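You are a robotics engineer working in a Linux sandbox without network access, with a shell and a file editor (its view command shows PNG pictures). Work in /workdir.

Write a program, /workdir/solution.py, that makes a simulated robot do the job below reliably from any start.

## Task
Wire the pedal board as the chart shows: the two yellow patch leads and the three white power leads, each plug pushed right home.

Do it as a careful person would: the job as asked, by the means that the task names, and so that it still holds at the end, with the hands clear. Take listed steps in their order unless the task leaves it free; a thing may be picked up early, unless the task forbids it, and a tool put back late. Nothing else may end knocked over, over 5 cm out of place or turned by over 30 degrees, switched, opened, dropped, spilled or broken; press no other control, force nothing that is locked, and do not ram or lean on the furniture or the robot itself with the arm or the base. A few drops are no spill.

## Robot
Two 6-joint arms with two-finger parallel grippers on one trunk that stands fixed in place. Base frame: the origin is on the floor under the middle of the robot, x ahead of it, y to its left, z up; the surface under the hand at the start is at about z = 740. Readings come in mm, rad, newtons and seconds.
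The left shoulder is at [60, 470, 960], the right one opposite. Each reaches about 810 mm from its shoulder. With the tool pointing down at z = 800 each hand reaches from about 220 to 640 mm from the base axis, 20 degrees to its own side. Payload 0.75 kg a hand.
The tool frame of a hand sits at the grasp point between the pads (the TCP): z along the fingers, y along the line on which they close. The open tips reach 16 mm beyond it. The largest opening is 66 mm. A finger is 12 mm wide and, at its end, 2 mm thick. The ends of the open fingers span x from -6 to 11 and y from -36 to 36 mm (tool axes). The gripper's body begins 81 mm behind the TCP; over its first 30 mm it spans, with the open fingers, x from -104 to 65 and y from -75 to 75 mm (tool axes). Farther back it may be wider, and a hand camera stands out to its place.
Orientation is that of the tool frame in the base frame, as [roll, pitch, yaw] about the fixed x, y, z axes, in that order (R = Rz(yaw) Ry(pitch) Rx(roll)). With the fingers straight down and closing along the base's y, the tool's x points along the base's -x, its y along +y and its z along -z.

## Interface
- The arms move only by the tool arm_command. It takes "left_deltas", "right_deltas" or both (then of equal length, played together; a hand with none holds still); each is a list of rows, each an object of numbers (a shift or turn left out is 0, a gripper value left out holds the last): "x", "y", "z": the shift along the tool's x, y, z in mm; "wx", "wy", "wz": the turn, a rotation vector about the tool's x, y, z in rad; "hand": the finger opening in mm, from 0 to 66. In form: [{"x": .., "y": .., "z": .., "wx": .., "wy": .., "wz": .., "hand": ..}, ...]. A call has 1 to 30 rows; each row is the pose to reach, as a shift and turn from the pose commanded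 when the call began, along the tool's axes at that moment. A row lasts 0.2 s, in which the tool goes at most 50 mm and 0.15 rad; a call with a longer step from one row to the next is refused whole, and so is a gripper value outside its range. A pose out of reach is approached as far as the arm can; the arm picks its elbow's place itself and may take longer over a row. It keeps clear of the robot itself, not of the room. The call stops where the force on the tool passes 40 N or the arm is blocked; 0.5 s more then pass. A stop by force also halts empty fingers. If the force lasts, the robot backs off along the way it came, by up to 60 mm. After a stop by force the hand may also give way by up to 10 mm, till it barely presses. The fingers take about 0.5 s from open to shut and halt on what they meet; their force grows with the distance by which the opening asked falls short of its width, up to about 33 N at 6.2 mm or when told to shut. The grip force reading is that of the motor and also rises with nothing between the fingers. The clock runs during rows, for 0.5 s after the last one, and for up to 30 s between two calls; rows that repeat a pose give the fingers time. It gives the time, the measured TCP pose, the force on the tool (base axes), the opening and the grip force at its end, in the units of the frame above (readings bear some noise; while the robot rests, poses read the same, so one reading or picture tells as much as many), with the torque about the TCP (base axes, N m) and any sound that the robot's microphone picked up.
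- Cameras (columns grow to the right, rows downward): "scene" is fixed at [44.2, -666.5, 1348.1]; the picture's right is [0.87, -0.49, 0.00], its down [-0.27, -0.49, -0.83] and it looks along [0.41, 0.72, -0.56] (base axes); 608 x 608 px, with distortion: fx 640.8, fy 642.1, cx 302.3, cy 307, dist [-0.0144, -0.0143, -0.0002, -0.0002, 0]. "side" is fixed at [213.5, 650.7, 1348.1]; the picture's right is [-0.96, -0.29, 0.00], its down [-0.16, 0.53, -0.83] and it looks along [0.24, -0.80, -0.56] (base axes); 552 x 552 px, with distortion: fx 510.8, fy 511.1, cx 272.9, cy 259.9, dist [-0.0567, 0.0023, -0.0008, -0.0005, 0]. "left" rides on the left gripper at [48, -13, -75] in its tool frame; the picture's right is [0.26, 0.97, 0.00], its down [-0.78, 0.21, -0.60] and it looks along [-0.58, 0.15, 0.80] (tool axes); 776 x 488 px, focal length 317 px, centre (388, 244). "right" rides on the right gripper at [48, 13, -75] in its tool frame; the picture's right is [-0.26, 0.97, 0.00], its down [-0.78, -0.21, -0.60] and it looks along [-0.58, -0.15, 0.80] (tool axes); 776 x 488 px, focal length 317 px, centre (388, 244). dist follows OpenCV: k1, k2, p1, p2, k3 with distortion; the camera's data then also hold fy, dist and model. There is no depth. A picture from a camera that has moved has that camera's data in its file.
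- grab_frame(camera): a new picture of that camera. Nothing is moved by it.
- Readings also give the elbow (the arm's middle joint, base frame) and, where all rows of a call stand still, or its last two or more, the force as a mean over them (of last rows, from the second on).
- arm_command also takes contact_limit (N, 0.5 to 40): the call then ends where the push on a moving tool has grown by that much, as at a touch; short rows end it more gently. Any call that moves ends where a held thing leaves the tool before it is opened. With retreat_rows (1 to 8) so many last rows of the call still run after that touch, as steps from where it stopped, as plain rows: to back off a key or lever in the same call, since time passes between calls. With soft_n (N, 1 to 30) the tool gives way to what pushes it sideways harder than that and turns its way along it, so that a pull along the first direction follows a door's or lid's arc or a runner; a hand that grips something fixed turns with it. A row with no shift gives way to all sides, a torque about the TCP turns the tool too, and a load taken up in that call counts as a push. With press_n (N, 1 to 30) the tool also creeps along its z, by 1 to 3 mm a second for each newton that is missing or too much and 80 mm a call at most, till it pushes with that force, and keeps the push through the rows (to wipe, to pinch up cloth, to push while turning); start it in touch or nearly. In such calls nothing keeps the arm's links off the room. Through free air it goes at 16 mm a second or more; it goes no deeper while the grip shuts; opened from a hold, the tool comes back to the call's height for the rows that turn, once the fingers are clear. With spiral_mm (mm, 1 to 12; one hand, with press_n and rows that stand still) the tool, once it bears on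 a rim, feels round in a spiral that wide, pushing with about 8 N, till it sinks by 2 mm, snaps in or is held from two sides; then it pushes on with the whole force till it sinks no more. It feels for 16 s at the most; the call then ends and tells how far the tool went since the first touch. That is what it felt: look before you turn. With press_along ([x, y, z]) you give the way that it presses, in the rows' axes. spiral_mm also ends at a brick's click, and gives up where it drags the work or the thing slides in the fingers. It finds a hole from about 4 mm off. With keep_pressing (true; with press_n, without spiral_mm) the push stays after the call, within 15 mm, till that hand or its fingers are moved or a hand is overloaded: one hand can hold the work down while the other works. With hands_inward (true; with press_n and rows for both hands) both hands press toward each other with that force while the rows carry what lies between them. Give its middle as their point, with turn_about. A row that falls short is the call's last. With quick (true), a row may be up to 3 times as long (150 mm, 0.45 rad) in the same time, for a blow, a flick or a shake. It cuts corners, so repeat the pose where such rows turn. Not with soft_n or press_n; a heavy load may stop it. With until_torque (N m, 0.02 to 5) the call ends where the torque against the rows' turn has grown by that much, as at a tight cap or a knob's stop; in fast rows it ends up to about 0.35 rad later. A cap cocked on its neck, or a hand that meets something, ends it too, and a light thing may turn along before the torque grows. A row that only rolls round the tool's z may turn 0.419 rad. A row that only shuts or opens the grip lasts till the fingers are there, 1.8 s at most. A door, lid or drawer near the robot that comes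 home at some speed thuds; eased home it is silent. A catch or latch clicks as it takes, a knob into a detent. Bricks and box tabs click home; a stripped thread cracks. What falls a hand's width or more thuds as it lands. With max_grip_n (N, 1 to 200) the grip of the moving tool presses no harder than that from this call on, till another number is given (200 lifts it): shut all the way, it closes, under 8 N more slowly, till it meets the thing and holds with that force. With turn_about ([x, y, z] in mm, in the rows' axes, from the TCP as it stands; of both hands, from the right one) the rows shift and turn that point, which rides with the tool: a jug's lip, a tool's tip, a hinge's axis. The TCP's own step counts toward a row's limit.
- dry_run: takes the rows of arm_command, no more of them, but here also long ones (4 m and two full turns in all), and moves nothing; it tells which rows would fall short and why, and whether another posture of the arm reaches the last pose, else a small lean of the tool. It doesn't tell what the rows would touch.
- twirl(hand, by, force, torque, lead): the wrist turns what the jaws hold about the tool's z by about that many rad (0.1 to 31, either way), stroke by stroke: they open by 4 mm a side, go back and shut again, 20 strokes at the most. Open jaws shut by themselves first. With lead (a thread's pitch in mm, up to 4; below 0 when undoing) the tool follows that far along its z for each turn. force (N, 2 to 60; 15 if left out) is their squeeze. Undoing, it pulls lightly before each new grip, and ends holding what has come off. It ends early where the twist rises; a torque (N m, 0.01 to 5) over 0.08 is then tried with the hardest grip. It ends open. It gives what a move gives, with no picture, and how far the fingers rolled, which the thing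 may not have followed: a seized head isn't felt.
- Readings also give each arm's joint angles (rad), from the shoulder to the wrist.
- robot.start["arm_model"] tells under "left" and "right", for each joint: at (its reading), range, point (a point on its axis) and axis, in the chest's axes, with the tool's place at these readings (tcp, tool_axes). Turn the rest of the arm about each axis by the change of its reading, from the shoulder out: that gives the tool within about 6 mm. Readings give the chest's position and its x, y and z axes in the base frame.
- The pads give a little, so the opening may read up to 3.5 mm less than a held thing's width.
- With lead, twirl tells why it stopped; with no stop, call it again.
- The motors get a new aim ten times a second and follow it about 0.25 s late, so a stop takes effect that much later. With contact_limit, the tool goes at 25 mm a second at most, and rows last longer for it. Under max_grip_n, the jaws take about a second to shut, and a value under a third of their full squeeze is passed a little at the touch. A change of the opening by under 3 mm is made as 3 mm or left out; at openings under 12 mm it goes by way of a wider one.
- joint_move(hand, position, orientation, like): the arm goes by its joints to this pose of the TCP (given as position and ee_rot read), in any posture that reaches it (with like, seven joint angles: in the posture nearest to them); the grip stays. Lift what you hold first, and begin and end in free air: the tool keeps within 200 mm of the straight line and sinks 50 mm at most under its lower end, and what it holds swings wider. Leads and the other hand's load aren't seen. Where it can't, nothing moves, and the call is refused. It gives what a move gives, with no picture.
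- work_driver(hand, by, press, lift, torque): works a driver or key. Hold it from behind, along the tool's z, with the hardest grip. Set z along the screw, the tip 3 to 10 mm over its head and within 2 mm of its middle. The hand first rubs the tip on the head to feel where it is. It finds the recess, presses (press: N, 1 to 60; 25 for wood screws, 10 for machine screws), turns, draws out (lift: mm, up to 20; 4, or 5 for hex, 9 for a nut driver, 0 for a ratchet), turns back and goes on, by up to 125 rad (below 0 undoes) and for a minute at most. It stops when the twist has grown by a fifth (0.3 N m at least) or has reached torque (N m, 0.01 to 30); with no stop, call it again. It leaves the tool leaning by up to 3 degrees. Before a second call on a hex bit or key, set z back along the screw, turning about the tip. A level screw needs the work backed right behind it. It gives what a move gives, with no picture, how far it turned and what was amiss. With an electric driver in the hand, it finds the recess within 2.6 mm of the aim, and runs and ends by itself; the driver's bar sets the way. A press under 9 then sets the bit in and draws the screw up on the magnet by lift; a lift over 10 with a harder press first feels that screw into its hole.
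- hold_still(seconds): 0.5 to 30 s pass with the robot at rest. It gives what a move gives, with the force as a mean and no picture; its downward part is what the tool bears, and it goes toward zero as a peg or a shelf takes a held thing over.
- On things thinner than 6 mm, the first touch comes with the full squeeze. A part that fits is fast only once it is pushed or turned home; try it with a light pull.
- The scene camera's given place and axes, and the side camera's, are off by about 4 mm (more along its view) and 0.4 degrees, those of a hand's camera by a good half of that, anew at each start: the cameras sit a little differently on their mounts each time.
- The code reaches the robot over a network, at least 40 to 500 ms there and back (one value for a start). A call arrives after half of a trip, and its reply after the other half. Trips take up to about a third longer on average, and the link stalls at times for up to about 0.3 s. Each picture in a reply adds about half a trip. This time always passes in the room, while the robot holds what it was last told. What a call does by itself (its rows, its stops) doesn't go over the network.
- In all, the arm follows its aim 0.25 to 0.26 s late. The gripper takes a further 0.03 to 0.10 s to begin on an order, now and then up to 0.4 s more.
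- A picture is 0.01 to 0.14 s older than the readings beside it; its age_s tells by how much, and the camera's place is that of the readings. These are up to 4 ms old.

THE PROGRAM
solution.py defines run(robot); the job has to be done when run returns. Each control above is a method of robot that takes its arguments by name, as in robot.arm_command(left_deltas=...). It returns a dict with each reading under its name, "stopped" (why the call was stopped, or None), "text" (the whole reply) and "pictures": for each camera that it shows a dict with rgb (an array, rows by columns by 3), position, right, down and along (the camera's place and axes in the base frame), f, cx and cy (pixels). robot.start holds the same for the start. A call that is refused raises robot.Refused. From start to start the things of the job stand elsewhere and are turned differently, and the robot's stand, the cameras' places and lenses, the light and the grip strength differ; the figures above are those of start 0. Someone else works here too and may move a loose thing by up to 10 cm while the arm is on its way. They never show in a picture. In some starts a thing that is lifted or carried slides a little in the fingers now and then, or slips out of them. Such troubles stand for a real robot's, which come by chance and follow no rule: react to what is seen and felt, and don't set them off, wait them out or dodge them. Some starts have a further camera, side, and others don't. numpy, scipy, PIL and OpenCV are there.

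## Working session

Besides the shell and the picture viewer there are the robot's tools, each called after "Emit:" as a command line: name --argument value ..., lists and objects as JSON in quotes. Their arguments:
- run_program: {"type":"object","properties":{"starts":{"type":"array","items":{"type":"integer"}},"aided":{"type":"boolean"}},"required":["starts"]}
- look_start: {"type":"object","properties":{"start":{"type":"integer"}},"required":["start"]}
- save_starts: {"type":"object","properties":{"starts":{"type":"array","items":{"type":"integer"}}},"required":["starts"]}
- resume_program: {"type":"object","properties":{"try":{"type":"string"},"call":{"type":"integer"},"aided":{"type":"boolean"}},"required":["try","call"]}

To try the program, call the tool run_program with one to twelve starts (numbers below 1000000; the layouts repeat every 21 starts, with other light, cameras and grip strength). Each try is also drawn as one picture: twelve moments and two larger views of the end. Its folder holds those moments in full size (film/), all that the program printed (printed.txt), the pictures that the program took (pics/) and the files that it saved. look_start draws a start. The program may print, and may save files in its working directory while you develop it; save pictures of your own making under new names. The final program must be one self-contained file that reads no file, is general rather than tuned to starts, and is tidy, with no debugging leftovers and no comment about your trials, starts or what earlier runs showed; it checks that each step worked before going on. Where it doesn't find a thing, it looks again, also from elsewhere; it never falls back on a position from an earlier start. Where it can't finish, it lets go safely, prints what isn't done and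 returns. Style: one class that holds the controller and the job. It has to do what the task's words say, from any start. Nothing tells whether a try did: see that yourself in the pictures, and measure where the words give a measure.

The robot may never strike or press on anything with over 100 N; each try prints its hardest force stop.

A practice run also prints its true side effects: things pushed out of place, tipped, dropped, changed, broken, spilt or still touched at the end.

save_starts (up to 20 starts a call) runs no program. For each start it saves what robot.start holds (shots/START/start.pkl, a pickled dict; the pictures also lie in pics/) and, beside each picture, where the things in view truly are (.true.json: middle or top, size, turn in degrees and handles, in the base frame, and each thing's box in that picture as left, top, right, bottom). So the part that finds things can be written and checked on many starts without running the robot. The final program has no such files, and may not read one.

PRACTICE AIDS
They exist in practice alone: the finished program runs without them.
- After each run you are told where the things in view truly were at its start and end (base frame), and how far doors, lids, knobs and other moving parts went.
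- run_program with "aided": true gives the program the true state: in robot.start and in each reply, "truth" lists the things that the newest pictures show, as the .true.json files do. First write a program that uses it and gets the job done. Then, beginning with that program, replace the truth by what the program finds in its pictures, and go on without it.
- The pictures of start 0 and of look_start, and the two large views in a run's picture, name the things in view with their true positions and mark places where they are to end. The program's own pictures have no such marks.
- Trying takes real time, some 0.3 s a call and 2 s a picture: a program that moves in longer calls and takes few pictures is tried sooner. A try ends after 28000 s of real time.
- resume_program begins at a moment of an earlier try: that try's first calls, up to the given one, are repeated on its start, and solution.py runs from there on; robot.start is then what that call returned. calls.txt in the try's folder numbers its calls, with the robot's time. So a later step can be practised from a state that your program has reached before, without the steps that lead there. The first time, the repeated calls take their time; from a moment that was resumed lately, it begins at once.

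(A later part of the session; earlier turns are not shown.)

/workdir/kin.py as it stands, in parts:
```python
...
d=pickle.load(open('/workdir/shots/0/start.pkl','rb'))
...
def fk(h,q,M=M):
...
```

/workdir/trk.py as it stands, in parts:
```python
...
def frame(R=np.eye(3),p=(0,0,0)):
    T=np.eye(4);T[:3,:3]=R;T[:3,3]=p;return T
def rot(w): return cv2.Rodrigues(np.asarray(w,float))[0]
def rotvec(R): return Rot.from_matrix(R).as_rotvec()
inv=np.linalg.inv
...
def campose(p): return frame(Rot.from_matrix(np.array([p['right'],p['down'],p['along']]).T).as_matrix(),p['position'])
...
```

```bash
cd /workdir; cat > a2.py <<'E'
import pickle,numpy as np
from trk import *
import kin
from scipy.optimize import least_squares
np.set_printoptions(linewidth=200,suppress=True,precision=2)
L=[l for l in pickle.load(open('runs/004_start21/log.pkl','rb')) if l[1] in('left','right')]
M=pickle.load(open('shots/21/start.pkl','rb'))['arm_model']
Rb,Cb=pickle.load(open('tmp/sfm_b.pkl','rb'));Cb=Cb/1.0025
A=[0,1,3,4,5,6]
D=[]
for i,(r,h,p,_) in enumerate(L):
    q=np.array(r[h+'_joint angles']);P,R,pts,ax=kin.fk(h,q,M);cam=campose(p)
    masses=[(1.0,(pts[1]+pts[3])/2,1),(.7,(pts[3]+pts[5])/2,2),(.9,pts[5]+R[:,2]*90,5)]
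    tau=np.array([sum(m*ax[j]@np.cross(c-pts[j],[0,0,-9.81e-3]) for m,c,k in masses if n<=k) for n,j in enumerate(A)])
    D.append((h,q,tau,inv(frame(R,P))@cam,frame(Rb[i],Cb[i])))
def res(x,mode):
    B=frame(rot(x[:3]),x[3:6]+[525,-33,812]);out=[]
    for h,q,tau,mt,cb in D:
        y=x[6:30] if h=='left' else x[30:]
        qq=q.copy();qq[A]+=y[:6]+(y[6:12]*tau if mode>0 else 0)+(y[18:24]*np.tanh(tau/.1) if mode>1 else 0)
        P,R,_,_=kin.fk(h,qq,M);C=frame(R,P)@mt@frame(rot(y[12:15]),y[15:18]);T=B@cb
        out.append(np.r_[rotvec(T[:3,:3]@C[:3,:3].T)*1e3,T[:3,3]-C[:3,3]])
    pr=np.r_[[.05]*6,[.05]*6,[.004]*3,[2]*3,[.02]*6]
    return np.r_[np.ravel(np.array(out)/[1,1,1,.3,.3,.3]),x[6:]/np.r_[pr,pr],x[:2]/.01]
for mode in(0,1,2):
    o=least_squares(res,np.zeros(54),args=(mode,),x_scale='jac',max_nfev=6);r=o.fun[:180].reshape(-1,6)*[1,1,1,.3,.3,.3]
    print(mode,'rms',r.std(0),'board',o.x[:3]*1e3,o.x[3:6])
    for y in(o.x[6:30],o.x[30:]): print('  off',y[:6]*1e3,'sag',y[6:12]*1e3,'mount',y[12:15]*1e3,y[15:18],'bl',y[18:]*1e3)
    if mode==1: print(np.c_[r,[d[2] for d in D]])
E
time python3 a2.py
```

```text
0 rms [14.92  7.95 20.41  1.33  0.82  0.68] board [-0.48  1.39 -0.81] [0.11 0.14 0.26]
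  off [-0.5   0.04 -0.19  2.21  0.81  3.14] sag [-0.  0.  0. -0.  0.  0.] mount [-0.83  2.68 -1.93] [-0.11 -0.34 -0.13] bl [ 0. -0.  0.  0. -0. -0.]
  off [-0.49 -0.52 -0.69  0.7  -0.53  2.53] sag [ 0. -0.  0. -0.  0.  0.] mount [-1.9  -0.64  2.82] [-0.13 -0.23  0.04] bl [0. 0. 0. 0. 0. 0.]
1 rms [14.28  7.43 20.1   1.28  0.74  0.68] board [-0.47  1.36 -0.77] [0.11 0.14 0.27]
  off [-0.48  0.04 -0.17  2.03  0.8   2.96] sag [  0.     0.01  -0.05   5.28  -2.79 -34.46] mount [-0.86  2.54 -1.81] [-0.11 -0.33 -0.12] bl [-0. -0. -0.  0.  0. -0.]
  off [-0.47 -0.45 -0.61  0.66 -0.48  2.39] sag [-0.   -0.06 -0.18  1.57 -2.06  9.93] mount [-1.81 -0.62  2.67] [-0.14 -0.25  0.03] bl [0. 0. 0. 0. 0. 0.]
[[ -9.66  -2.12  22.54  -3.49  -2.25  -3.25   0.     6.66   3.74   0.4    0.11  -0.  ]
 [ -8.11  -2.77  23.48  -2.39  -1.88  -3.26   0.     7.57   3.71   0.45   0.05  -0.  ]
 [ -7.63  -1.76  24.09  -1.02  -1.54  -3.03   0.     8.46   3.73   0.41   0.09  -0.  ]
 [-10.56  -7.49  29.4   -1.28  -1.71  -1.75   0.     7.12   3.17   0.28   0.01  -0.  ]
 [ -9.6   -4.77  27.89  -0.69  -1.26  -1.88   0.     7.94   3.38   0.33   0.03  -0.  ]
 [ -8.98  -3.88  26.2   -0.74  -1.16  -1.88   0.     8.36   3.5    0.36   0.05  -0.  ]
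 [ -8.8   -4.22  27.31   0.19  -0.96  -2.01   0.     8.46   3.53   0.36   0.03  -0.  ]
 [ -9.73 -11.86  30.4    0.44  -0.73  -1.86   0.     7.1    2.67   0.3   -0.42  -0.  ]
 [ -8.93  -8.02  27.45   0.77  -0.56  -2.33   0.     8.3    3.19   0.42  -0.26  -0.  ]
 [-16.25  -1.95  25.58  -3.75  -2.3   -1.51   0.     6.34   3.47   0.01   0.39   0.  ]
 [ -9.56  -2.27  22.04  -1.94  -2.2   -1.95   0.     8.24   3.61   0.36   0.03  -0.  ]
 [ -9.88  -2.35  22.7   -3.58  -2.45  -2.92   0.     6.67   3.73   0.4    0.11  -0.  ]
 [ -9.89  -7.19  29.66  -0.72  -1.24  -1.65   0.     7.5    3.14   0.29  -0.02  -0.  ]
 [ -9.31  -8.1   30.54   0.05  -1.07  -1.52   0.     7.63   2.98   0.27  -0.08  -0.  ]
 [-10.08  -4.64  26.87  -3.54  -2.89  -3.38   0.     5.27   3.48   0.34   0.07  -0.  ]
 [ 18.28 -22.19 -14.78  -1.48  -1.06  -3.52   0.     5.57   3.7    0.36   0.13   0.  ]
 [ 20.11 -20.71 -12.33  -1.86  -0.8   -2.67   0.     7.08   3.65   0.43   0.04   0.  ]
 [ 19.82 -15.81 -12.56  -1.7   -0.24  -2.56   0.     7.96   3.61   0.38   0.06   0.  ]
 [ 18.49 -17.67 -13.33   0.49  -0.38  -2.3    0.     6.38   3.01   0.23  -0.02   0.  ]
 [ 18.22 -17.79 -13.36   0.09  -0.81  -2.15   0.     7.13   3.17   0.28  -0.     0.  ]
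 [ 17.75 -19.05 -13.82  -0.35  -0.85  -2.3    0.     7.93   3.38   0.33   0.03   0.  ]
 [ 20.12 -13.13 -11.13  -0.97  -0.81  -1.84   0.     8.03   3.41   0.33  -0.01   0.  ]
 [ 23.12 -11.42  -6.85   0.15  -0.59  -1.45   0.     6.39   2.39   0.23  -0.51   0.  ]
 [ 23.69 -15.37  -6.19  -0.43  -0.74  -1.54   0.     7.85   3.01   0.38  -0.32   0.  ]
 [  8.9  -13.48 -21.01  -0.36   0.4   -2.86   0.     5.73   3.37  -0.03   0.38  -0.  ]
 [ 11.76 -26.28 -18.5   -0.52  -2.41  -3.27   0.     7.31   3.47   0.34   0.03   0.  ]
 [ 17.79 -22.63 -14.73  -1.41  -1.12  -3.63   0.     5.71   3.68   0.36   0.12   0.  ]
 [ 18.1  -18.   -13.26  -0.06  -0.72  -2.36   0.     7.49   3.12   0.29  -0.03   0.  ]
 [ 18.43 -17.51 -12.98   0.6   -0.95  -2.43   0.     7.62   2.96   0.27  -0.08   0.  ]
 [ 18.11 -20.62 -14.23  -0.47  -1.    -3.53   0.     5.3    3.48   0.34   0.06   0.  ]]
2 rms [13.64  7.02 19.78  1.25  0.69  0.71] board [-0.47  1.35 -0.73] [0.11 0.13 0.27]
  off [-0.47  0.04 -0.16  1.87  0.79  2.81] sag [ -0.     0.01  -0.04   4.84  -2.63 -32.61] mount [-0.9   2.42 -1.71] [-0.1  -0.32 -0.11] bl [  0.     0.04  -0.16   1.83  -0.3  -49.01]
  off [-0.45 -0.39 -0.54  0.62 -0.43  2.28] sag [-0.   -0.05 -0.16  1.45 -1.81  9.44] mount [-1.75 -0.6   2.55] [-0.15 -0.25  0.03] bl [-0.   -0.39 -0.54  0.52 -0.62 14.96]
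real	0m18.641s
user	0m19.597s
sys	0m0.656s
```

```bash
cd /workdir; cat > gn.py <<'E'
import numpy as np
from types import SimpleNamespace as NS
def gn(f,x,args=(),n=3,h=1e-5):
    x=np.array(x,float)
    for _ in range(n):
        r=f(x,*args);J=np.array([(f(x+h*e,*args)-r)/h for e in np.eye(len(x))]).T
        x=x-np.linalg.lstsq(J,r,rcond=None)[0]
    return NS(x=x,fun=f(x,*args),J=J)
E
sed -i "s/o=least_squares(res,np.zeros(54),args=(mode,),x_scale='jac',max_nfev=6)/from gn import gn;o=gn(res,np.zeros(54),(mode,))/; s/if mode==1: print.*/if mode==1: print(r[:15])/" a2.py; time python3 a2.py
```

```text
0 rms [0.35 0.43 0.24 0.14 0.17 0.17] board [-0.49 19.05 -3.27] [ 0.87  3.55 -0.46]
  off [-9.52  0.71 -0.34 24.59  5.93  8.81] sag [ 0. -0. -0.  0.  0. -0.] mount [-2.13 -0.98 -0.82] [-0.31 -0.06 -0.74] bl [-0. -0.  0. -0. -0. -0.]
  off [ 5.19  0.72  1.23 -4.61 -6.56 39.54] sag [-0. -0. -0. -0. -0.  0.] mount [-3.32 -2.03 -1.22] [0.22 0.78 3.33] bl [ 0. -0.  0.  0.  0.  0.]
1 rms [0.32 0.43 0.27 0.14 0.16 0.15] board [-0.39 18.92 -4.05] [ 0.93  3.22 -0.52]
  off [-9.45  2.17 -4.16 24.66  5.7   8.56] sag [-0.   -0.08  0.77 -2.45 -1.23 -0.12] mount [-1.49 -0.85 -0.71] [-0.27 -0.07 -0.81] bl [ 0.  0.  0. -0.  0. -0.]
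  off [ 4.88  0.76  3.31 -5.41 -6.43 40.36] sag [-0.   -0.06 -0.4   1.8  -1.22 -0.07] mount [-3.49 -1.89 -1.13] [0.22 0.71 3.3 ] bl [ 0. -0. -0.  0. -0.  0.]
[[-0.47 -0.26 -0.25  0.13  0.07 -0.15]
 [ 0.09 -0.32  0.29 -0.08  0.01 -0.03]
 [ 0.52  0.21  0.11 -0.1   0.03 -0.06]
 [-0.12 -0.27  0.11  0.02 -0.28 -0.  ]
 [ 0.14  0.35  0.53  0.08  0.1   0.04]
 [ 0.52  0.2   0.06 -0.17  0.19  0.09]
 [ 0.23  0.33  0.39 -0.15  0.12  0.14]
 [ 0.13  0.34 -0.52  0.2  -0.07  0.04]
 [ 0.18 -0.15 -0.51  0.04  0.12 -0.03]
 [-0.42 -0.09 -0.49  0.    0.1  -0.36]
 [-0.23 -0.03 -0.12 -0.03 -0.05  0.07]
 [-0.73 -0.43 -0.2   0.   -0.12  0.18]
 [ 0.04  0.11  0.21 -0.11  0.07  0.1 ]
 [ 0.3   0.39  0.1  -0.02  0.15  0.15]
 [-0.21 -0.39  0.45  0.18 -0.4  -0.15]]
2 rms [0.34 0.42 0.28 0.13 0.15 0.15] board [-0.45 18.75 -3.97] [ 1.01  3.23 -0.47]
  off [-9.55  1.91 -3.97 24.46  5.72  8.5 ] sag [ 0.   -0.08  0.89 -3.94  0.25  0.05] mount [-1.67 -0.87 -0.71] [-0.27 -0.07 -0.79] bl [-0.    0.31 -0.64  0.83 -0.43  0.07]
  off [ 4.8   0.89  1.96 -5.43 -6.46 40.24] sag [ 0.   -0.08 -0.17  2.35  0.87 -0.01] mount [-3.48 -2.02 -1.21] [0.19 0.72 3.3 ] bl [ 0.    0.14  0.31 -0.36 -0.78 -0.02]
real	0m7.835s
user	0m8.816s
sys	0m0.124s
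```

```bash
cd /workdir && ls && cat trk.py && cat kin.py && cat gn.py
```

```text
a1.py
a2.py
c1.py
c2.py
c3.py
c4.py
c5.py
c6.py
c7.py
gn.py
kin.py
mont.py
p1.py
pics
runs
sfm.py
shots
solution.py
start0
tmp
trk.py
v1.py
import numpy as np,cv2
from scipy.spatial.transform import Rotation as Rot
TOP=24.6
BOXES={'FUZZ':(195,38.5,(200,45,40),('IN','9 V','OUT')),'POWER':(65,58,(50,50,52),('9 V','12 V','18 V')),
       'CHORUS':(-65,65,(60,150,70),('IN','18 V','OUT')),'DELAY':(-195,51,(45,90,185),('IN','12 V','OUT'))}
LABELS={'IN':(11.5,1.23,.1),'9 V':(18.3,1.23,-.2),'OUT':(26.1,1.045,.4),'12 V':(25.3,1.045,.2),'18 V':(25.3,1.045,.2)}
S=3.0
def frame(R=np.eye(3),p=(0,0,0)):
    T=np.eye(4);T[:3,:3]=R;T[:3,3]=p;return T
def rot(w): return cv2.Rodrigues(np.asarray(w,float))[0]
def rotvec(R): return Rot.from_matrix(R).as_rotvec()
inv=np.linalg.inv
def word(text,w,h,thick):
    parts=[]
    for ch in text:
        g=np.zeros((120,140),np.uint8);cv2.putText(g,ch,(15,100),cv2.FONT_HERSHEY_SIMPLEX,3.2,255,thick,cv2.LINE_AA)
        if ch=='1': cv2.line(g,(33,98),(68,98),255,thick-2)
        x,y,a,b=cv2.boundingRect(g)
        parts+=[cv2.resize(g[y:y+b,x:x+a],(a,80)) if a else np.zeros((80,20),np.uint8),np.zeros((80,9),np.uint8)]
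    g=cv2.resize(np.hstack(parts[:-1]),(round(w*S),round(h*S)),interpolation=cv2.INTER_AREA)
    return np.pad(g,int(2*S)).astype(np.float32)
def socket(jack,coloured):
    n=int(19*S);y,x=(np.mgrid[:n*4,:n*4]+.5)/4/S-n/S/2;r=np.hypot(x,y)
    if jack: g=((np.maximum(abs(y),abs(y)/2+abs(x)*.866)<6.85)&(r>3.7))*1.-.1*(r<3.7)
    else: g=(abs(r-3.65)<.35)*1.-.1*coloured*(r<6.2)
    return cv2.resize(g.astype(np.float32)*255,(n,n),interpolation=cv2.INTER_AREA)
RIGHT=np.array([0,-1.,0]);DOWNF=np.array([0,0,-1.]);DOWNT=np.array([-1.,0,0])
def landmarks():
    out=[]
    for name,(y,w,col,labels) in BOXES.items():
        out.append((name,np.array([36.3,y-.3,TOP]),DOWNT,word(name,w,20.8,25)))
        for k,l in enumerate(labels):
            ys=y+40-40*k;lw,sc,dx=LABELS[l]
            out.append((name+' T '+l,np.array([10.7,ys-dx,TOP]),DOWNT,word(l,lw*sc,8.7*sc+.4,12)))
            out.append((name+' F '+l,np.array([0,ys-dx,15.8]),DOWNF,word(l,lw,8.7,12)))
            out.append((name+' S '+l,np.array([0,ys,0.]),DOWNF,socket('V' not in l,name!='POWER')))
    return out
LM=landmarks()
F=317.2;CC=np.array([387.5,243.5])
def project(cam,P):
    Y=(P-cam[:3,3])@cam[:3,:3];return F*Y[...,:2]/np.maximum(Y[...,2:],1)+CC
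def rectify(img,cam,c,u,v,w,h,s):
    K=np.array([[F,0,CC[0]],[0,F,CC[1]],[0,0,1]])
    o=c-u*(w-1)/2/s-v*(h-1)/2/s
    H=K@cam[:3,:3].T@np.c_[u/s,v/s,o-cam[:3,3]]
    return cv2.warpPerspective(img,H,(w,h),flags=cv2.INTER_LINEAR|cv2.WARP_INVERSE_MAP)
def match(gray,cam,reach):
    out=[]
    for name,c,v,t in LM:
        h,w=t.shape
        cs=c+np.array([[1,1],[1,-1],[-1,1],[-1,-1]])*[w/S/2-1,h/S/2-1]@np.array([RIGHT,v])
        uv=project(cam,cs);d=cam[:3,3]-c;dist=np.linalg.norm(d);facing=np.cross(v,RIGHT)@d/dist
        if facing<.2 or (uv<0).any() or (uv>[775,487]).any(): continue
        m=int(reach*S)
        I=rectify(gray,cam,c,RIGHT,v,w+2*m,h+2*m,S)
        px=dist/F*S
        tb=cv2.GaussianBlur(t,(0,0),.7*px,sigmaY=.7*px/max(facing,.3))
        r=cv2.matchTemplate(I,tb,cv2.TM_CCOEFF_NORMED);_,val,_,(x,y)=cv2.minMaxLoc(r)
        if val<.6 or not(0<x<2*m and 0<y<2*m) or I[y:y+h,x:x+w].std()<3: continue
        sub=lambda a:(a[0]-a[2])/2/(a[0]-2*a[1]+a[2]-1e-9)
        dx=(x+sub(r[y,x-1:x+2])-m)/S;dy=(y+sub(r[y-1:y+2,x])-m)/S
        out.append((name,c,project(cam,c+dx*RIGHT+dy*v),val,(dx,dy)))
    return out
def pnp(cam0,ms,sr=.06,st=10,scale=3):
    P=np.array([m[1] for m in ms]);uv=np.array([m[2] for m in ms]);cam=cam0.copy();x=np.zeros(6)
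    pw=np.r_[[sr**-2]*3,[st**-2]*3]
    for it in range(12):
        D=P-cam[:3,3];Y=D@cam[:3,:3];r=project(cam,P)-uv;e=np.linalg.norm(r,axis=1)
        s=max(.8,scale*.7**it);w=1/(1+(e/s)**2)**2/.3**2
        Jp=np.zeros((len(r),2,3));Jp[:,0,0]=Jp[:,1,1]=F/Y[:,2];Jp[:,:,2]=-F*Y[:,:2]/Y[:,2:]**2
        JX=Jp@cam[:3,:3].T;J=np.concatenate([np.cross(JX,D[:,None]),-JX],2)
        A=np.einsum('n,nij,nik->jk',w,J,J)
        x=x-np.linalg.solve(A+np.diag(pw),np.einsum('n,nij,ni->j',w,J,r)+pw*x)
        cam=frame(rot(x[:3])@cam0[:3,:3],cam0[:3,3]+x[3:])
    return cam,e,A
def track(rgb,cam,reaches=(6,2.5)):
    g=rgb.min(2).astype(np.float32);c0=cam
    for reach in reaches:
        ms=match(g,cam,reach)
        if len(ms)<3: return cam,ms,np.array([]),None
        cam,e,A=pnp(cam,ms,scale=reach*2)
    return cam,ms,e,A
def box_template(name,s):
    y,w,col,labels=BOXES[name];t=np.full((int(62*S),int(130*S),3),45,np.float32);t[:,int(7*S):int(123*S)]=col
    for n,c,v,g in LM:
        if v is DOWNT and abs(c[1]-y)<60:
            h,w=g.shape;r=int((62-c[0])*S-h/2);k=int((y-c[1]+65)*S-w/2);a=g[...,None]/255
            t[r:r+h,k:k+w]=t[r:r+h,k:k+w]*(1-a)+235*a
    return cv2.GaussianBlur(cv2.resize(t,None,fx=s/S,fy=s/S,interpolation=cv2.INTER_AREA),(0,0),1)
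def search(rgb,cam,ztop=810):
    s=.5;c=np.array([570,30,ztop]);w,h=450,150;hyp=[]
    img=cv2.GaussianBlur(rgb,(0,0),1).astype(np.float32)
    T={n:box_template(n,s) for n in BOXES}
    for yaw in np.radians(np.arange(-20,21,5)):
        R=rot([0,0,yaw]);I=rectify(img,cam,c,R@RIGHT,R@DOWNT,w,h,s)
        for n,t in T.items():
            r=cv2.matchTemplate(I,t,cv2.TM_CCOEFF_NORMED);_,v,_,(x,y)=cv2.minMaxLoc(r)
            p=c+R@RIGHT*(x+(t.shape[1]-w)/2)/s+R@DOWNT*(y+(t.shape[0]-h)/2)/s
            hyp.append((v,n,frame(R,p-R@[31,BOXES[n][0],TOP])))
    hyp.sort(key=lambda a:-a[0]);best=None
    for v,n,B in hyp[:5]:
        res=track(rgb,inv(B)@cam,(10,6,3,2));k=(res[2]<1).sum()
        if best is None or k>best[0]: best=(k,v,n,B,res)
    return best
def campose(p): return frame(Rot.from_matrix(np.array([p['right'],p['down'],p['along']]).T).as_matrix(),p['position'])
if __name__=='__main__':
    import pickle,time
    for s in range(26):
        d=pickle.load(open(f'shots/{s}/start.pkl','rb'))
        for h in('left','right'):
            p=d['pictures'][h];t=time.time();k,v,n,B,(cam,ms,e,A)=search(p['rgb'],campose(p))
            Bw=campose(p)@inv(cam)
            print(s,h,k,len(ms),round(v,2),n,Bw[:3,3].round(0),np.degrees(rotvec(Bw[:3,:3])).round(1),np.median(e).round(2),round(time.time()-t,2))
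import numpy as np, pickle
from scipy.spatial.transform import Rotation as Rot
d=pickle.load(open('/workdir/shots/0/start.pkl','rb'))
M=d['arm_model']
def fk(h,q,M=M):
    m=M[h]; R=np.eye(3); t=np.zeros(3); pts=[];axs=[]
    for i in range(7):
        a=np.array(m['axis'][i]); p=np.array(m['point'][i])
        pts.append(R@p+t); axs.append(R@a)
        if np.linalg.norm(a)<.5: continue
        Ri=Rot.from_rotvec(a/np.linalg.norm(a)*(q[i]-m['at'][i])).as_matrix()
        t=R@(p-Ri@p)+t; R=R@Ri
    return R@np.array(m['tcp'])+t+[0,0,960], R@np.array(m['tool_axes']).T, np.array(pts)+[0,0,960], np.array(axs)
if __name__=='__main__':
    for h in M:
        p,R,pts,axs=fk(h,np.zeros(7)); print(h,p.round(1),'\n',R.round(3),'\n',pts.round(1),'\n',axs.round(3))
    for r,h,p in pickle.load(open('runs/003_start0/log.pkl','rb')):
        if h in M:
            P,R,_,_=fk(h,r[h+'_joint angles']); R0=Rot.from_euler('xyz',r[h+'_ee_rot']).as_matrix()
            C=np.array([p['right'],p['down'],p['along']]).T
            print(h,(P-r[h+'_position']).round(1),np.degrees(Rot.from_matrix(R@R0.T).as_rotvec()).round(2),r[h+'_joint angles'],r[h+'_grip_width'],(R0.T@(p['position']-r[h+'_position'])).round(1),(R0.T@C)[:,2].round(4))
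import numpy as np
from types import SimpleNamespace as NS
def gn(f,x,args=(),n=3,h=1e-5):
    x=np.array(x,float)
    for _ in range(n):
        r=f(x,*args);J=np.array([(f(x+h*e,*args)-r)/h for e in np.eye(len(x))]).T
        x=x-np.linalg.lstsq(J,r,rcond=None)[0]
    return NS(x=x,fun=f(x,*args),J=J)
```

```bash
cd /workdir && cat c7.py && cat solution.py && cat mont.py && ls runs runs/*
```

```text
import pickle,numpy as np,cv2
from trk import *
from mont import mont
from scipy.optimize import least_squares
np.set_printoptions(linewidth=200,suppress=True,precision=2)
def edges(img,uv,n,reach,floor):
    t=np.arange(-reach-1,reach+1.01,.5);P=(uv[:,None]+n[:,None]*t[:,None]).astype(np.float32)
    v=cv2.remap(img,P[...,0],P[...,1],cv2.INTER_LINEAR,borderMode=cv2.BORDER_REPLICATE)
    g=v[:,:-2]-v[:,2:];t=t[1:-1]
    k=np.argmax((g*np.exp(-.5*(t/reach)**2))[:,1:-1],1)+1;i=np.arange(len(k))
    a,b,c=g[i,k-1],g[i,k],g[i,k+1]
    off=t[k]+.25*np.clip((a-c)/np.minimum(a-2*b+c,-1e-6),-2,2)
    return uv+n*off[:,None],b>floor
def outline(shape,g):
    V=shape.reshape(-1,3);out=[];tan=[];sg=[]
    for s in(-1,1):
        W=(V+[0,g/2,0])*[1,s,1]
        for a,b,ts in((0,1,np.linspace(.05,.93,14)),(1,2,np.linspace(.15,.85,8)),(3,4,np.linspace(.08,.95,14))):
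            out.append(W[a]+ts[:,None]*(W[b]-W[a]));tan.append(np.tile(W[b]-W[a],(len(ts),1)));sg+=[s]*len(ts)
    return np.vstack(out),np.vstack(tan),np.array(sg)
def model(cam,shape,g,d):
    P,T,sg=outline(shape,g);uv=project(cam,P-d);t=project(cam,P-d+T*.01)-uv;t/=np.linalg.norm(t,axis=1)[:,None]
    return uv,np.c_[-t[:,1],t[:,0]]*-sg[:,None]
D=[]
def add(r,h,p):
    T=frame(Rot.from_euler('xyz',r[h+'_ee_rot']).as_matrix(),r[h+'_position'])
    img=cv2.GaussianBlur(-np.sqrt(p['rgb'].max(2).astype(np.float32)),(0,0),.8)
    return (inv(T)@campose(p),r[h+'_grip_width'],img,p['rgb'])
for s in range(26):
    d=pickle.load(open(f'shots/{s}/start.pkl','rb'))
    for h in('left','right'): D.append(((s,h),)+add(d,h,d['pictures'][h]))
L=pickle.load(open('runs/003_start0/log.pkl','rb'))
for i in(3,4,5,12,13): D.append(((0,L[i][1]),)+add(*L[i]))
keys=sorted({d[0] for d in D});off=np.zeros((len(keys),3))
shape=np.array([[-10.7,2.6,-12],[-1.5,0,16],[8.4,0,16],[8.4,2.2,16],[12.5,10.5,-4.]]).ravel()
zfix=[2,14];scale=1.
def unpack(x):
    sh=shape.copy();sh[[0,1,3,4,5,6,10,12,13]]=x[:9];sh[5]=16;sh[7]=sh[4];sh[8]=sh[11]=sh[5];sh[9]=sh[6];return sh,x[9],x[10:].reshape(-1,3)
x=np.r_[shape[[0,1,3,4,5,6,10,12,13]],1,off.ravel()]
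from scipy.sparse import lil_matrix
for reach in(16,16,10,5,3,2):
    sh,sc,off=unpack(x);E=[]
    for k,cam,g,img,_ in D:
        uv,n=model(cam,sh,g*sc,off[keys.index(k)]);e,ok=edges(img,uv,n,reach,.4);E.append((e,n,ok))
    def res(x):
        sh,sc,off=unpack(x);r=[((model(d[1],sh,d[2]*sc,off[keys.index(d[0])])[0]-e)*n).sum(1)*ok/.5 for d,(e,n,ok) in zip(D,E)]
        return np.r_[np.concatenate(r),off.ravel()/2*1.]
    Sp=lil_matrix((len(D)*72+off.size,len(x)));Sp[:len(D)*72,:10]=1
    for i,d in enumerate(D): j=keys.index(d[0]);Sp[i*72:i*72+72,10+3*j:13+3*j]=1
    for j in range(off.size):Sp[len(D)*72+j,10+j]=1
    o=least_squares(res,x,jac_sparsity=Sp,loss='soft_l1',max_nfev=30,x_scale='jac');x=o.x;sh,sc,off=unpack(x)
    print(reach,np.median(abs(o.fun[o.fun!=0]))*.5,sh,sc,off.mean(0),off.std(0))
print(off[:12])
ims=[]
for i in(0,1,6,9,52,53,55,56):
    k,cam,g,img,rgb=D[i];I=cv2.resize(rgb[120:320,240:540,::-1],None,fx=3,fy=3,interpolation=cv2.INTER_CUBIC)
    uv,n=model(cam,sh,g*sc,off[keys.index(k)])
    for u,m in zip((uv-[240,120]+.5)*3-.5,n): cv2.line(I,np.int32(u*16),np.int32((u+m*8)*16),(0,255,255),1,cv2.LINE_AA,4)
    ims.append(I[::-1,::-1])
cv2.imwrite('tmp/a.png',mont(ims[:2]+ims[4:6],2))
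import numpy as np, pickle, time, os, sys
from scipy.spatial.transform import Rotation as Rot
def pose(r,h):
    return np.array(r[h+'_position'],float), Rot.from_euler('xyz',r[h+'_ee_rot']).as_matrix()
DOWN=np.diag([-1.,1,-1])
def ori(tilt,yaw=0,roll=0):
    return Rot.from_euler('ZXY',[yaw,roll,-tilt],degrees=True).as_matrix()@DOWN
def run(robot):
    M=robot.start['arm_model']
    def fk(h,q):
        m=M[h]; R=np.eye(3); t=np.zeros(3)
        for i in (0,1,3,4,5,6):
            a=np.array(m['axis'][i]); p=np.array(m['point'][i])
            Ri=Rot.from_rotvec(a/np.linalg.norm(a)*(q[i]-m['at'][i])).as_matrix()
            t=R@(p-Ri@p)+t; R=R@Ri
        return R@np.array(m['tcp'])+t+[0,0,960], Rot.from_matrix(R@np.array(m['tool_axes']).T).as_matrix()
    st={'r':robot.start}
    cmd={h:pose(robot.start,h) for h in('left','right')}
    log=[]
    def go(h,p,R,hand=None,step=25,tag=None,extra=0):
        p0,R0=cmd[h]
        d=R0.T@(np.array(p)-p0); w=Rot.from_matrix(R0.T@R).as_rotvec()
        n=int(max(np.linalg.norm(d)/step,np.linalg.norm(w)/0.1,1)+0.999)
        rows=[dict(zip(['x','y','z','wx','wy','wz'],map(float,np.r_[d,w]*min(1,(i+1)/n)))) for i in range(n+extra)]
        if hand is not None:
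            for r in rows: r['hand']=hand
        r=robot.arm_command(**{h+'_deltas':rows}); st['r']=r
        cmd[h]=(np.array(p,float),R)
        log.append(dict(h=h,tag=tag,cmd=cmd[h],r={k:v for k,v in r.items() if k not in('pictures','truth')}))
        return r
    def shot(h):
        log[-1]['pic']=robot.grab_frame(camera=h)['pictures'][h]
    h='left'
    go('right',[330,-400,1000],DOWN,66)
    go(h,[450,150,860],ori(40),66,extra=2); shot(h)
    q0=np.array(st['r'][h+'_joint angles'])
    for j in (0,1,3,4,5,6):
        seq=[4,8,12,16,20,24,20,16,12,8,4,0,-4,-8,-12,-16,-20,-24,-16,-8,0]
        for k,a in enumerate(seq):
            q=q0.copy(); q[j]+=a*1e-3*(1 if j<4 else 1.5)
            go(h,*fk(h,q),tag=(j,q))
            if k in (2,5,8,11,14,17,20): shot(h)
    pickle.dump((M,log),open('log.pkl','wb'))
import sys,cv2,numpy as np
def mont(ims,cols):
    h=max(i.shape[0] for i in ims); w=max(i.shape[1] for i in ims)
    rows=(len(ims)+cols-1)//cols
    o=np.zeros((rows*h,cols*w,3),np.uint8)
    for k,i in enumerate(ims):
        o[k//cols*h:k//cols*h+i.shape[0],k%cols*w:k%cols*w+i.shape[1]]=i
    return o
if __name__=='__main__':
    out=sys.argv[1]; cols=int(sys.argv[2]); sc=float(sys.argv[3])
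    ims=[cv2.resize(cv2.imread(f),None,fx=sc,fy=sc,interpolation=cv2.INTER_AREA if sc<1 else cv2.INTER_CUBIC) for f in sys.argv[4:]]
    cv2.imwrite(out,mont(ims,cols))
runs:
003_start0
004_start21
005_start2

runs/003_start0:
calls.txt
film
film.png
log.pkl
pics
printed.txt
solution.py

runs/004_start21:
calls.txt
film
film.png
log.pkl
pics
printed.txt
solution.py

runs/005_start2:
calls.txt
film
film.png
log.pkl
pics
printed.txt
solution.py
```

```bash
cd /workdir && python kin.py | head -50; cat runs/005_start2/printed.txt | tail -30; cat shots/0/pics/000_scene.true.json | head -c 3000; cat runs/005_start2/calls.txt | head
```

```text
left [ 119.6  470.  1759.8] 
 [[ 1.     0.001 -0.001]
 [-0.001  1.     0.   ]
 [ 0.001 -0.     1.   ]] 
 [[  60.   470.   912. ]
 [  60.   470.   960. ]
 [  60.   470.   960. ]
 [ 119.6  470.  1260. ]
 [ 119.6  470.  1460. ]
 [ 119.6  470.  1560. ]
 [ 119.6  470.  1664.8]] 
 [[ 0.  0. -1.]
 [-0.  1.  0.]
 [ 0.  0.  0.]
 [-0.  1. -0.]
 [-0. -0. -1.]
 [-0.  1. -0.]
 [ 0. -0. -1.]]
right [ 119.6 -470.  1759.7] 
 [[ 1.    -0.001 -0.001]
 [ 0.001  1.    -0.   ]
 [ 0.001  0.     1.   ]] 
 [[  60.  -470.   911.9]
 [  60.  -470.   960. ]
 [  60.  -470.   960. ]
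 [ 119.6 -470.  1260. ]
 [ 119.6 -469.9 1460. ]
 [ 119.6 -470.  1560. ]
 [ 119.7 -470.  1664.7]] 
 [[ 0.  0.  1.]
 [-0.  1.  0.]
 [ 0.  0.  0.]
 [-0.  1.  0.]
 [ 0.  0.  1.]
 [-0.  1.  0.]
 [ 0. -0.  1.]]
left [ 0.2 -0.2 -0.2] [-0.03 -0.03 -0.01] [0.817, 0.405, 0.0, 1.356, 0.003, 1.375, 0.819] 66.0 [ 47.4 -13.2 -75. ] [-0.5766  0.1533  0.8025]
left [ 0.  -0.2  0.1] [ 0.02  0.   -0.03] [0.712, 0.508, 0.0, 1.459, 0.003, 1.176, 0.703] 66.0 [ 47.8 -13.3 -74.8] [-0.5755  0.1548  0.803 ]
left [-0.2  0.1 -0.2] [-0.01  0.08  0.08] [0.67, 0.653, 0.0, 1.377, 0.0, 1.112, 0.67] 66.0 [ 47.5 -13.4 -75.6] [-0.5762  0.1536  0.8028]
left [-0.1  0.1  0.3] [-0.06  0.01  0.14] [0.637, 0.78, 0.0, 1.239, -0.002, 1.119, 0.639] 30.0 [ 47.7 -13.4 -75.5] [-0.5764  0.1531  0.8027]
left [ 0.2  0.2 -0.5] [0.   0.1  0.02] [0.721, 0.922, 0.0, 0.969, 0.0, 1.25, 0.719] 14.0 [ 47.6 -13.5 -75.6] [-0.5765  0.1535  0.8026]
left [-0.5  0.1 -0.7] [ 0.09  0.08 -0.05] [0.801, 1.229, 0.0, 0.363, -0.002, 1.552, 0.801] 11.1 [ 47.6 -13.  -75.6] [-0.5756  0.1543  0.803 ]
left [ 0.1 -0.1 -0.2] [ 0.01 -0.11  0.01] [0.805, 1.243, 0.0, 0.325, -0.002, 1.567, 0.806] 0.0 [ 47.5 -13.3 -75.4] [-0.5774  0.1538  0.8018]
left [0.2 0.2 0. ] [ 0.03 -0.06 -0.  ] [0.77, 0.684, 0.0, 1.082, 0.003, 1.389, 0.763] 0.0 [ 47.7 -13.3 -75.4] [-0.5768  0.1534  0.8024]
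left [ 0.2  0.  -0.2] [ 0.   -0.01  0.01] [0.857, 0.466, 0.0, 1.105, -0.002, 1.571, 0.862] 0.0 [ 47.3 -13.3 -75.3] [-0.5765  0.1538  0.8025]
right [ 0.  -0.1  0.1] [-0.02  0.01 -0.06] [0.817, 0.384, 0.0, 1.239, 0.0, 1.517, 0.819] 0.0 [ 47.8  11.7 -75.8] [-0.5766 -0.1527  0.8026]
right [-0.1 -0.3 -0.4] [-0.04  0.04  0.04] [0.757, 0.555, 0.0, 1.311, 0.0, 1.279, 0.752] 0.0 [ 48.   11.5 -75.7] [-0.5764 -0.152   0.8029]
right [ 0.4 -0.3 -0.5] [-0.03  0.02 -0.03] [0.757, 0.796, 0.0, 1.108, -0.002, 1.234, 0.763] 66.0 [ 47.4  12.1 -75.8] [-0.5764 -0.1511  0.8031]
right [-0.2  0.6 -0.2] [ 0.05 -0.03  0.06] [0.723, 0.929, 0.0, 0.963, 0.002, 1.251, 0.719] 40.0 [ 47.9  11.6 -75.9] [-0.577  -0.152   0.8025]
right [-0.2  0.3 -0.5] [-0.03  0.03  0.13] [0.517, 0.66, 0.0, 1.482, 0.003, 1.002, 0.515] 14.0 [ 47.7  11.4 -75.8] [-0.5764 -0.1515  0.803 ]
{"time_s": 0.0, "things": [{"name": "yellow patch lead", "centre": [341.0, 82.0, 743.0], "corners": [[279.0, 99.0, 742.0], [276.0, 63.0, 742.0], [422.0, 63.0, 747.0], [419.0, 110.0, 747.0]], "top_z": 747.0, "box": [195, 316, 288, 364]}, {"name": "yellow patch plug", "centre": [450.0, 112.0, 747.0], "size": [14.0, 14.0, 66.0], "yaw": 93.0, "tilt": 90, "foot_top_z": [740.0, 754.0], "box": [271, 303, 306, 318]}, {"name": "yellow patch plug", "centre": [453.0, 64.0, 747.0], "size": [14.0, 14.0, 66.0], "yaw": 93.0, "tilt": 90, "foot_top_z": [740.0, 754.0], "box": [286, 317, 322, 333]}, {"name": "yellow patch lead", "centre": [357.0, -93.0, 743.0], "corners": [[290.0, -86.0, 742.0], [424.0, -142.0, 747.0], [440.0, -96.0, 747.0], [306.0, -53.0, 742.0]], "top_z": 747.0, "box": [246, 385, 359, 425]}, {"name": "yellow patch plug", "centre": [469.0, -107.0, 747.0], "size": [14.0, 14.0, 66.0], "yaw": 70.0, "tilt": 90, "foot_top_z": [740.0, 754.0], "box":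 [351, 378, 396, 390]}, {"name": "yellow patch plug", "centre": [453.0, -152.0, 747.0], "size": [14.0, 14.0, 66.0], "yaw": 70.0, "tilt": 90, "foot_top_z": [740.0, 754.0], "box": [359, 400, 406, 413]}, {"name": "white power lead", "centre": [346.0, 178.0, 742.0], "corners": [[278.0, 196.0, 742.0], [277.0, 154.0, 742.0], [437.0, 156.0, 745.0], [435.0, 204.0, 745.0]], "top_z": 745.0, "box": [194, 287, 270, 331]}, {"name": "white power plug", "centre": [456.0, 205.0, 745.0], "size": [11.0, 11.0, 46.0], "yaw": 92.0, "tilt": 90, "foot_top_z": [740.0, 751.0], "box": [255, 279, 279, 290]}, {"name": "white power plug", "centre": [457.0, 157.0, 745.0], "size": [11.0, 11.0, 46.0], "yaw": 92.0, "tilt": 90, "foot_top_z": [740.0, 751.0], "box": [268, 292, 292, 303]}, {"name": "white power lead", "centre": [342.0, 14.0, 742.0], "corners": [[270.0, 2.0, 742.0], [427.0, -22.0, 745.0], [434.0, 25.0, 745.0], [278.0, 44.0, 742.0]], "top_z": 745.0, "box": [204, 341, 317, 389]}, {"name": "white power plug", "centre": [455.0, 22.0, 745.0], "size": [11.0, 11.0, 46.0], "yaw": 82.0, "tilt": 90, "foot_top_z": [740.0, 751.0], "box": [305, 334, 333, 344]}, {"name": "white power plug", "centre": [448.0, -25.0, 745.0], "size": [11.0, 11.0, 46.0], "yaw": 82.0, "tilt": 90, "foot_top_z": [740.0, 751.0], "box": [316, 351, 345, 363]}, {"name": "white power lead", "centre": [311.0, -277.0, 742.0], "corners": [[241.0, -264.0, 742.0], [244.0, -306.0, 742.0], [403.0, -291.0, 745.0], [397.0, -243.0, 745.0]], "top_z": 745.0, "box": [282, 466, 416, 565]}, {"name": "white power plug", "centre": [418.0, -241.0, 745.0], "size": [11.0, 11.0, 46.0], "yaw": 96.0, "tilt": 90, "foot_top_z": [740.0, 751.0], "box": [386, 450, 415, 470]}, {"name": "white power plug", "centre": [423.0, -289.0, 745.0], "size": [11.0, 11.0, 46.0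], "yaw": 96.0, "tilt": 90, "foot_top_z": [740.0, 751.0], "box": [412, 475, 443, 495]}, {"name": "red-tipped pole piece", "centre": [380.0, 355.0, 754.0], "size": [10.0, 10.0, 18.0], "yaw": -90.0, "tilt": 0, "foot_top_z": [745.0, 762.0], "bo1 2.7 s arm_command
2 6.3 s arm_command
3 6.5 s grab_frame
4 7.7 s arm_command
5 8.6 s arm_command
6 9.6 s arm_command
7 9.8 s grab_frame
8 10.9 s arm_command
9 11.8 s arm_command
10 12.8 s arm_command
```

View /workdir/start0/pics/000_scene.png

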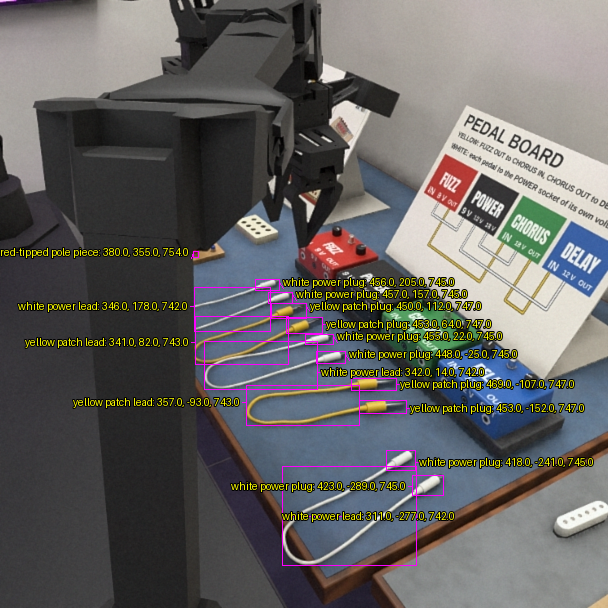

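View /workdir/start0/pics/000_left.png

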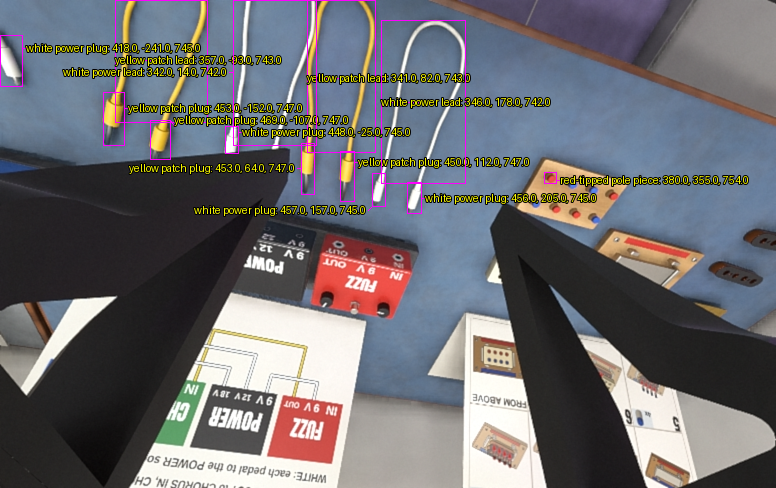

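```bash
cd /workdir && python mont.py tmp/a.png 5 0.42 $(for s in $(seq 0 24); do echo shots/$s/pics/000_right.png; done)
```

```text
(no output)
```

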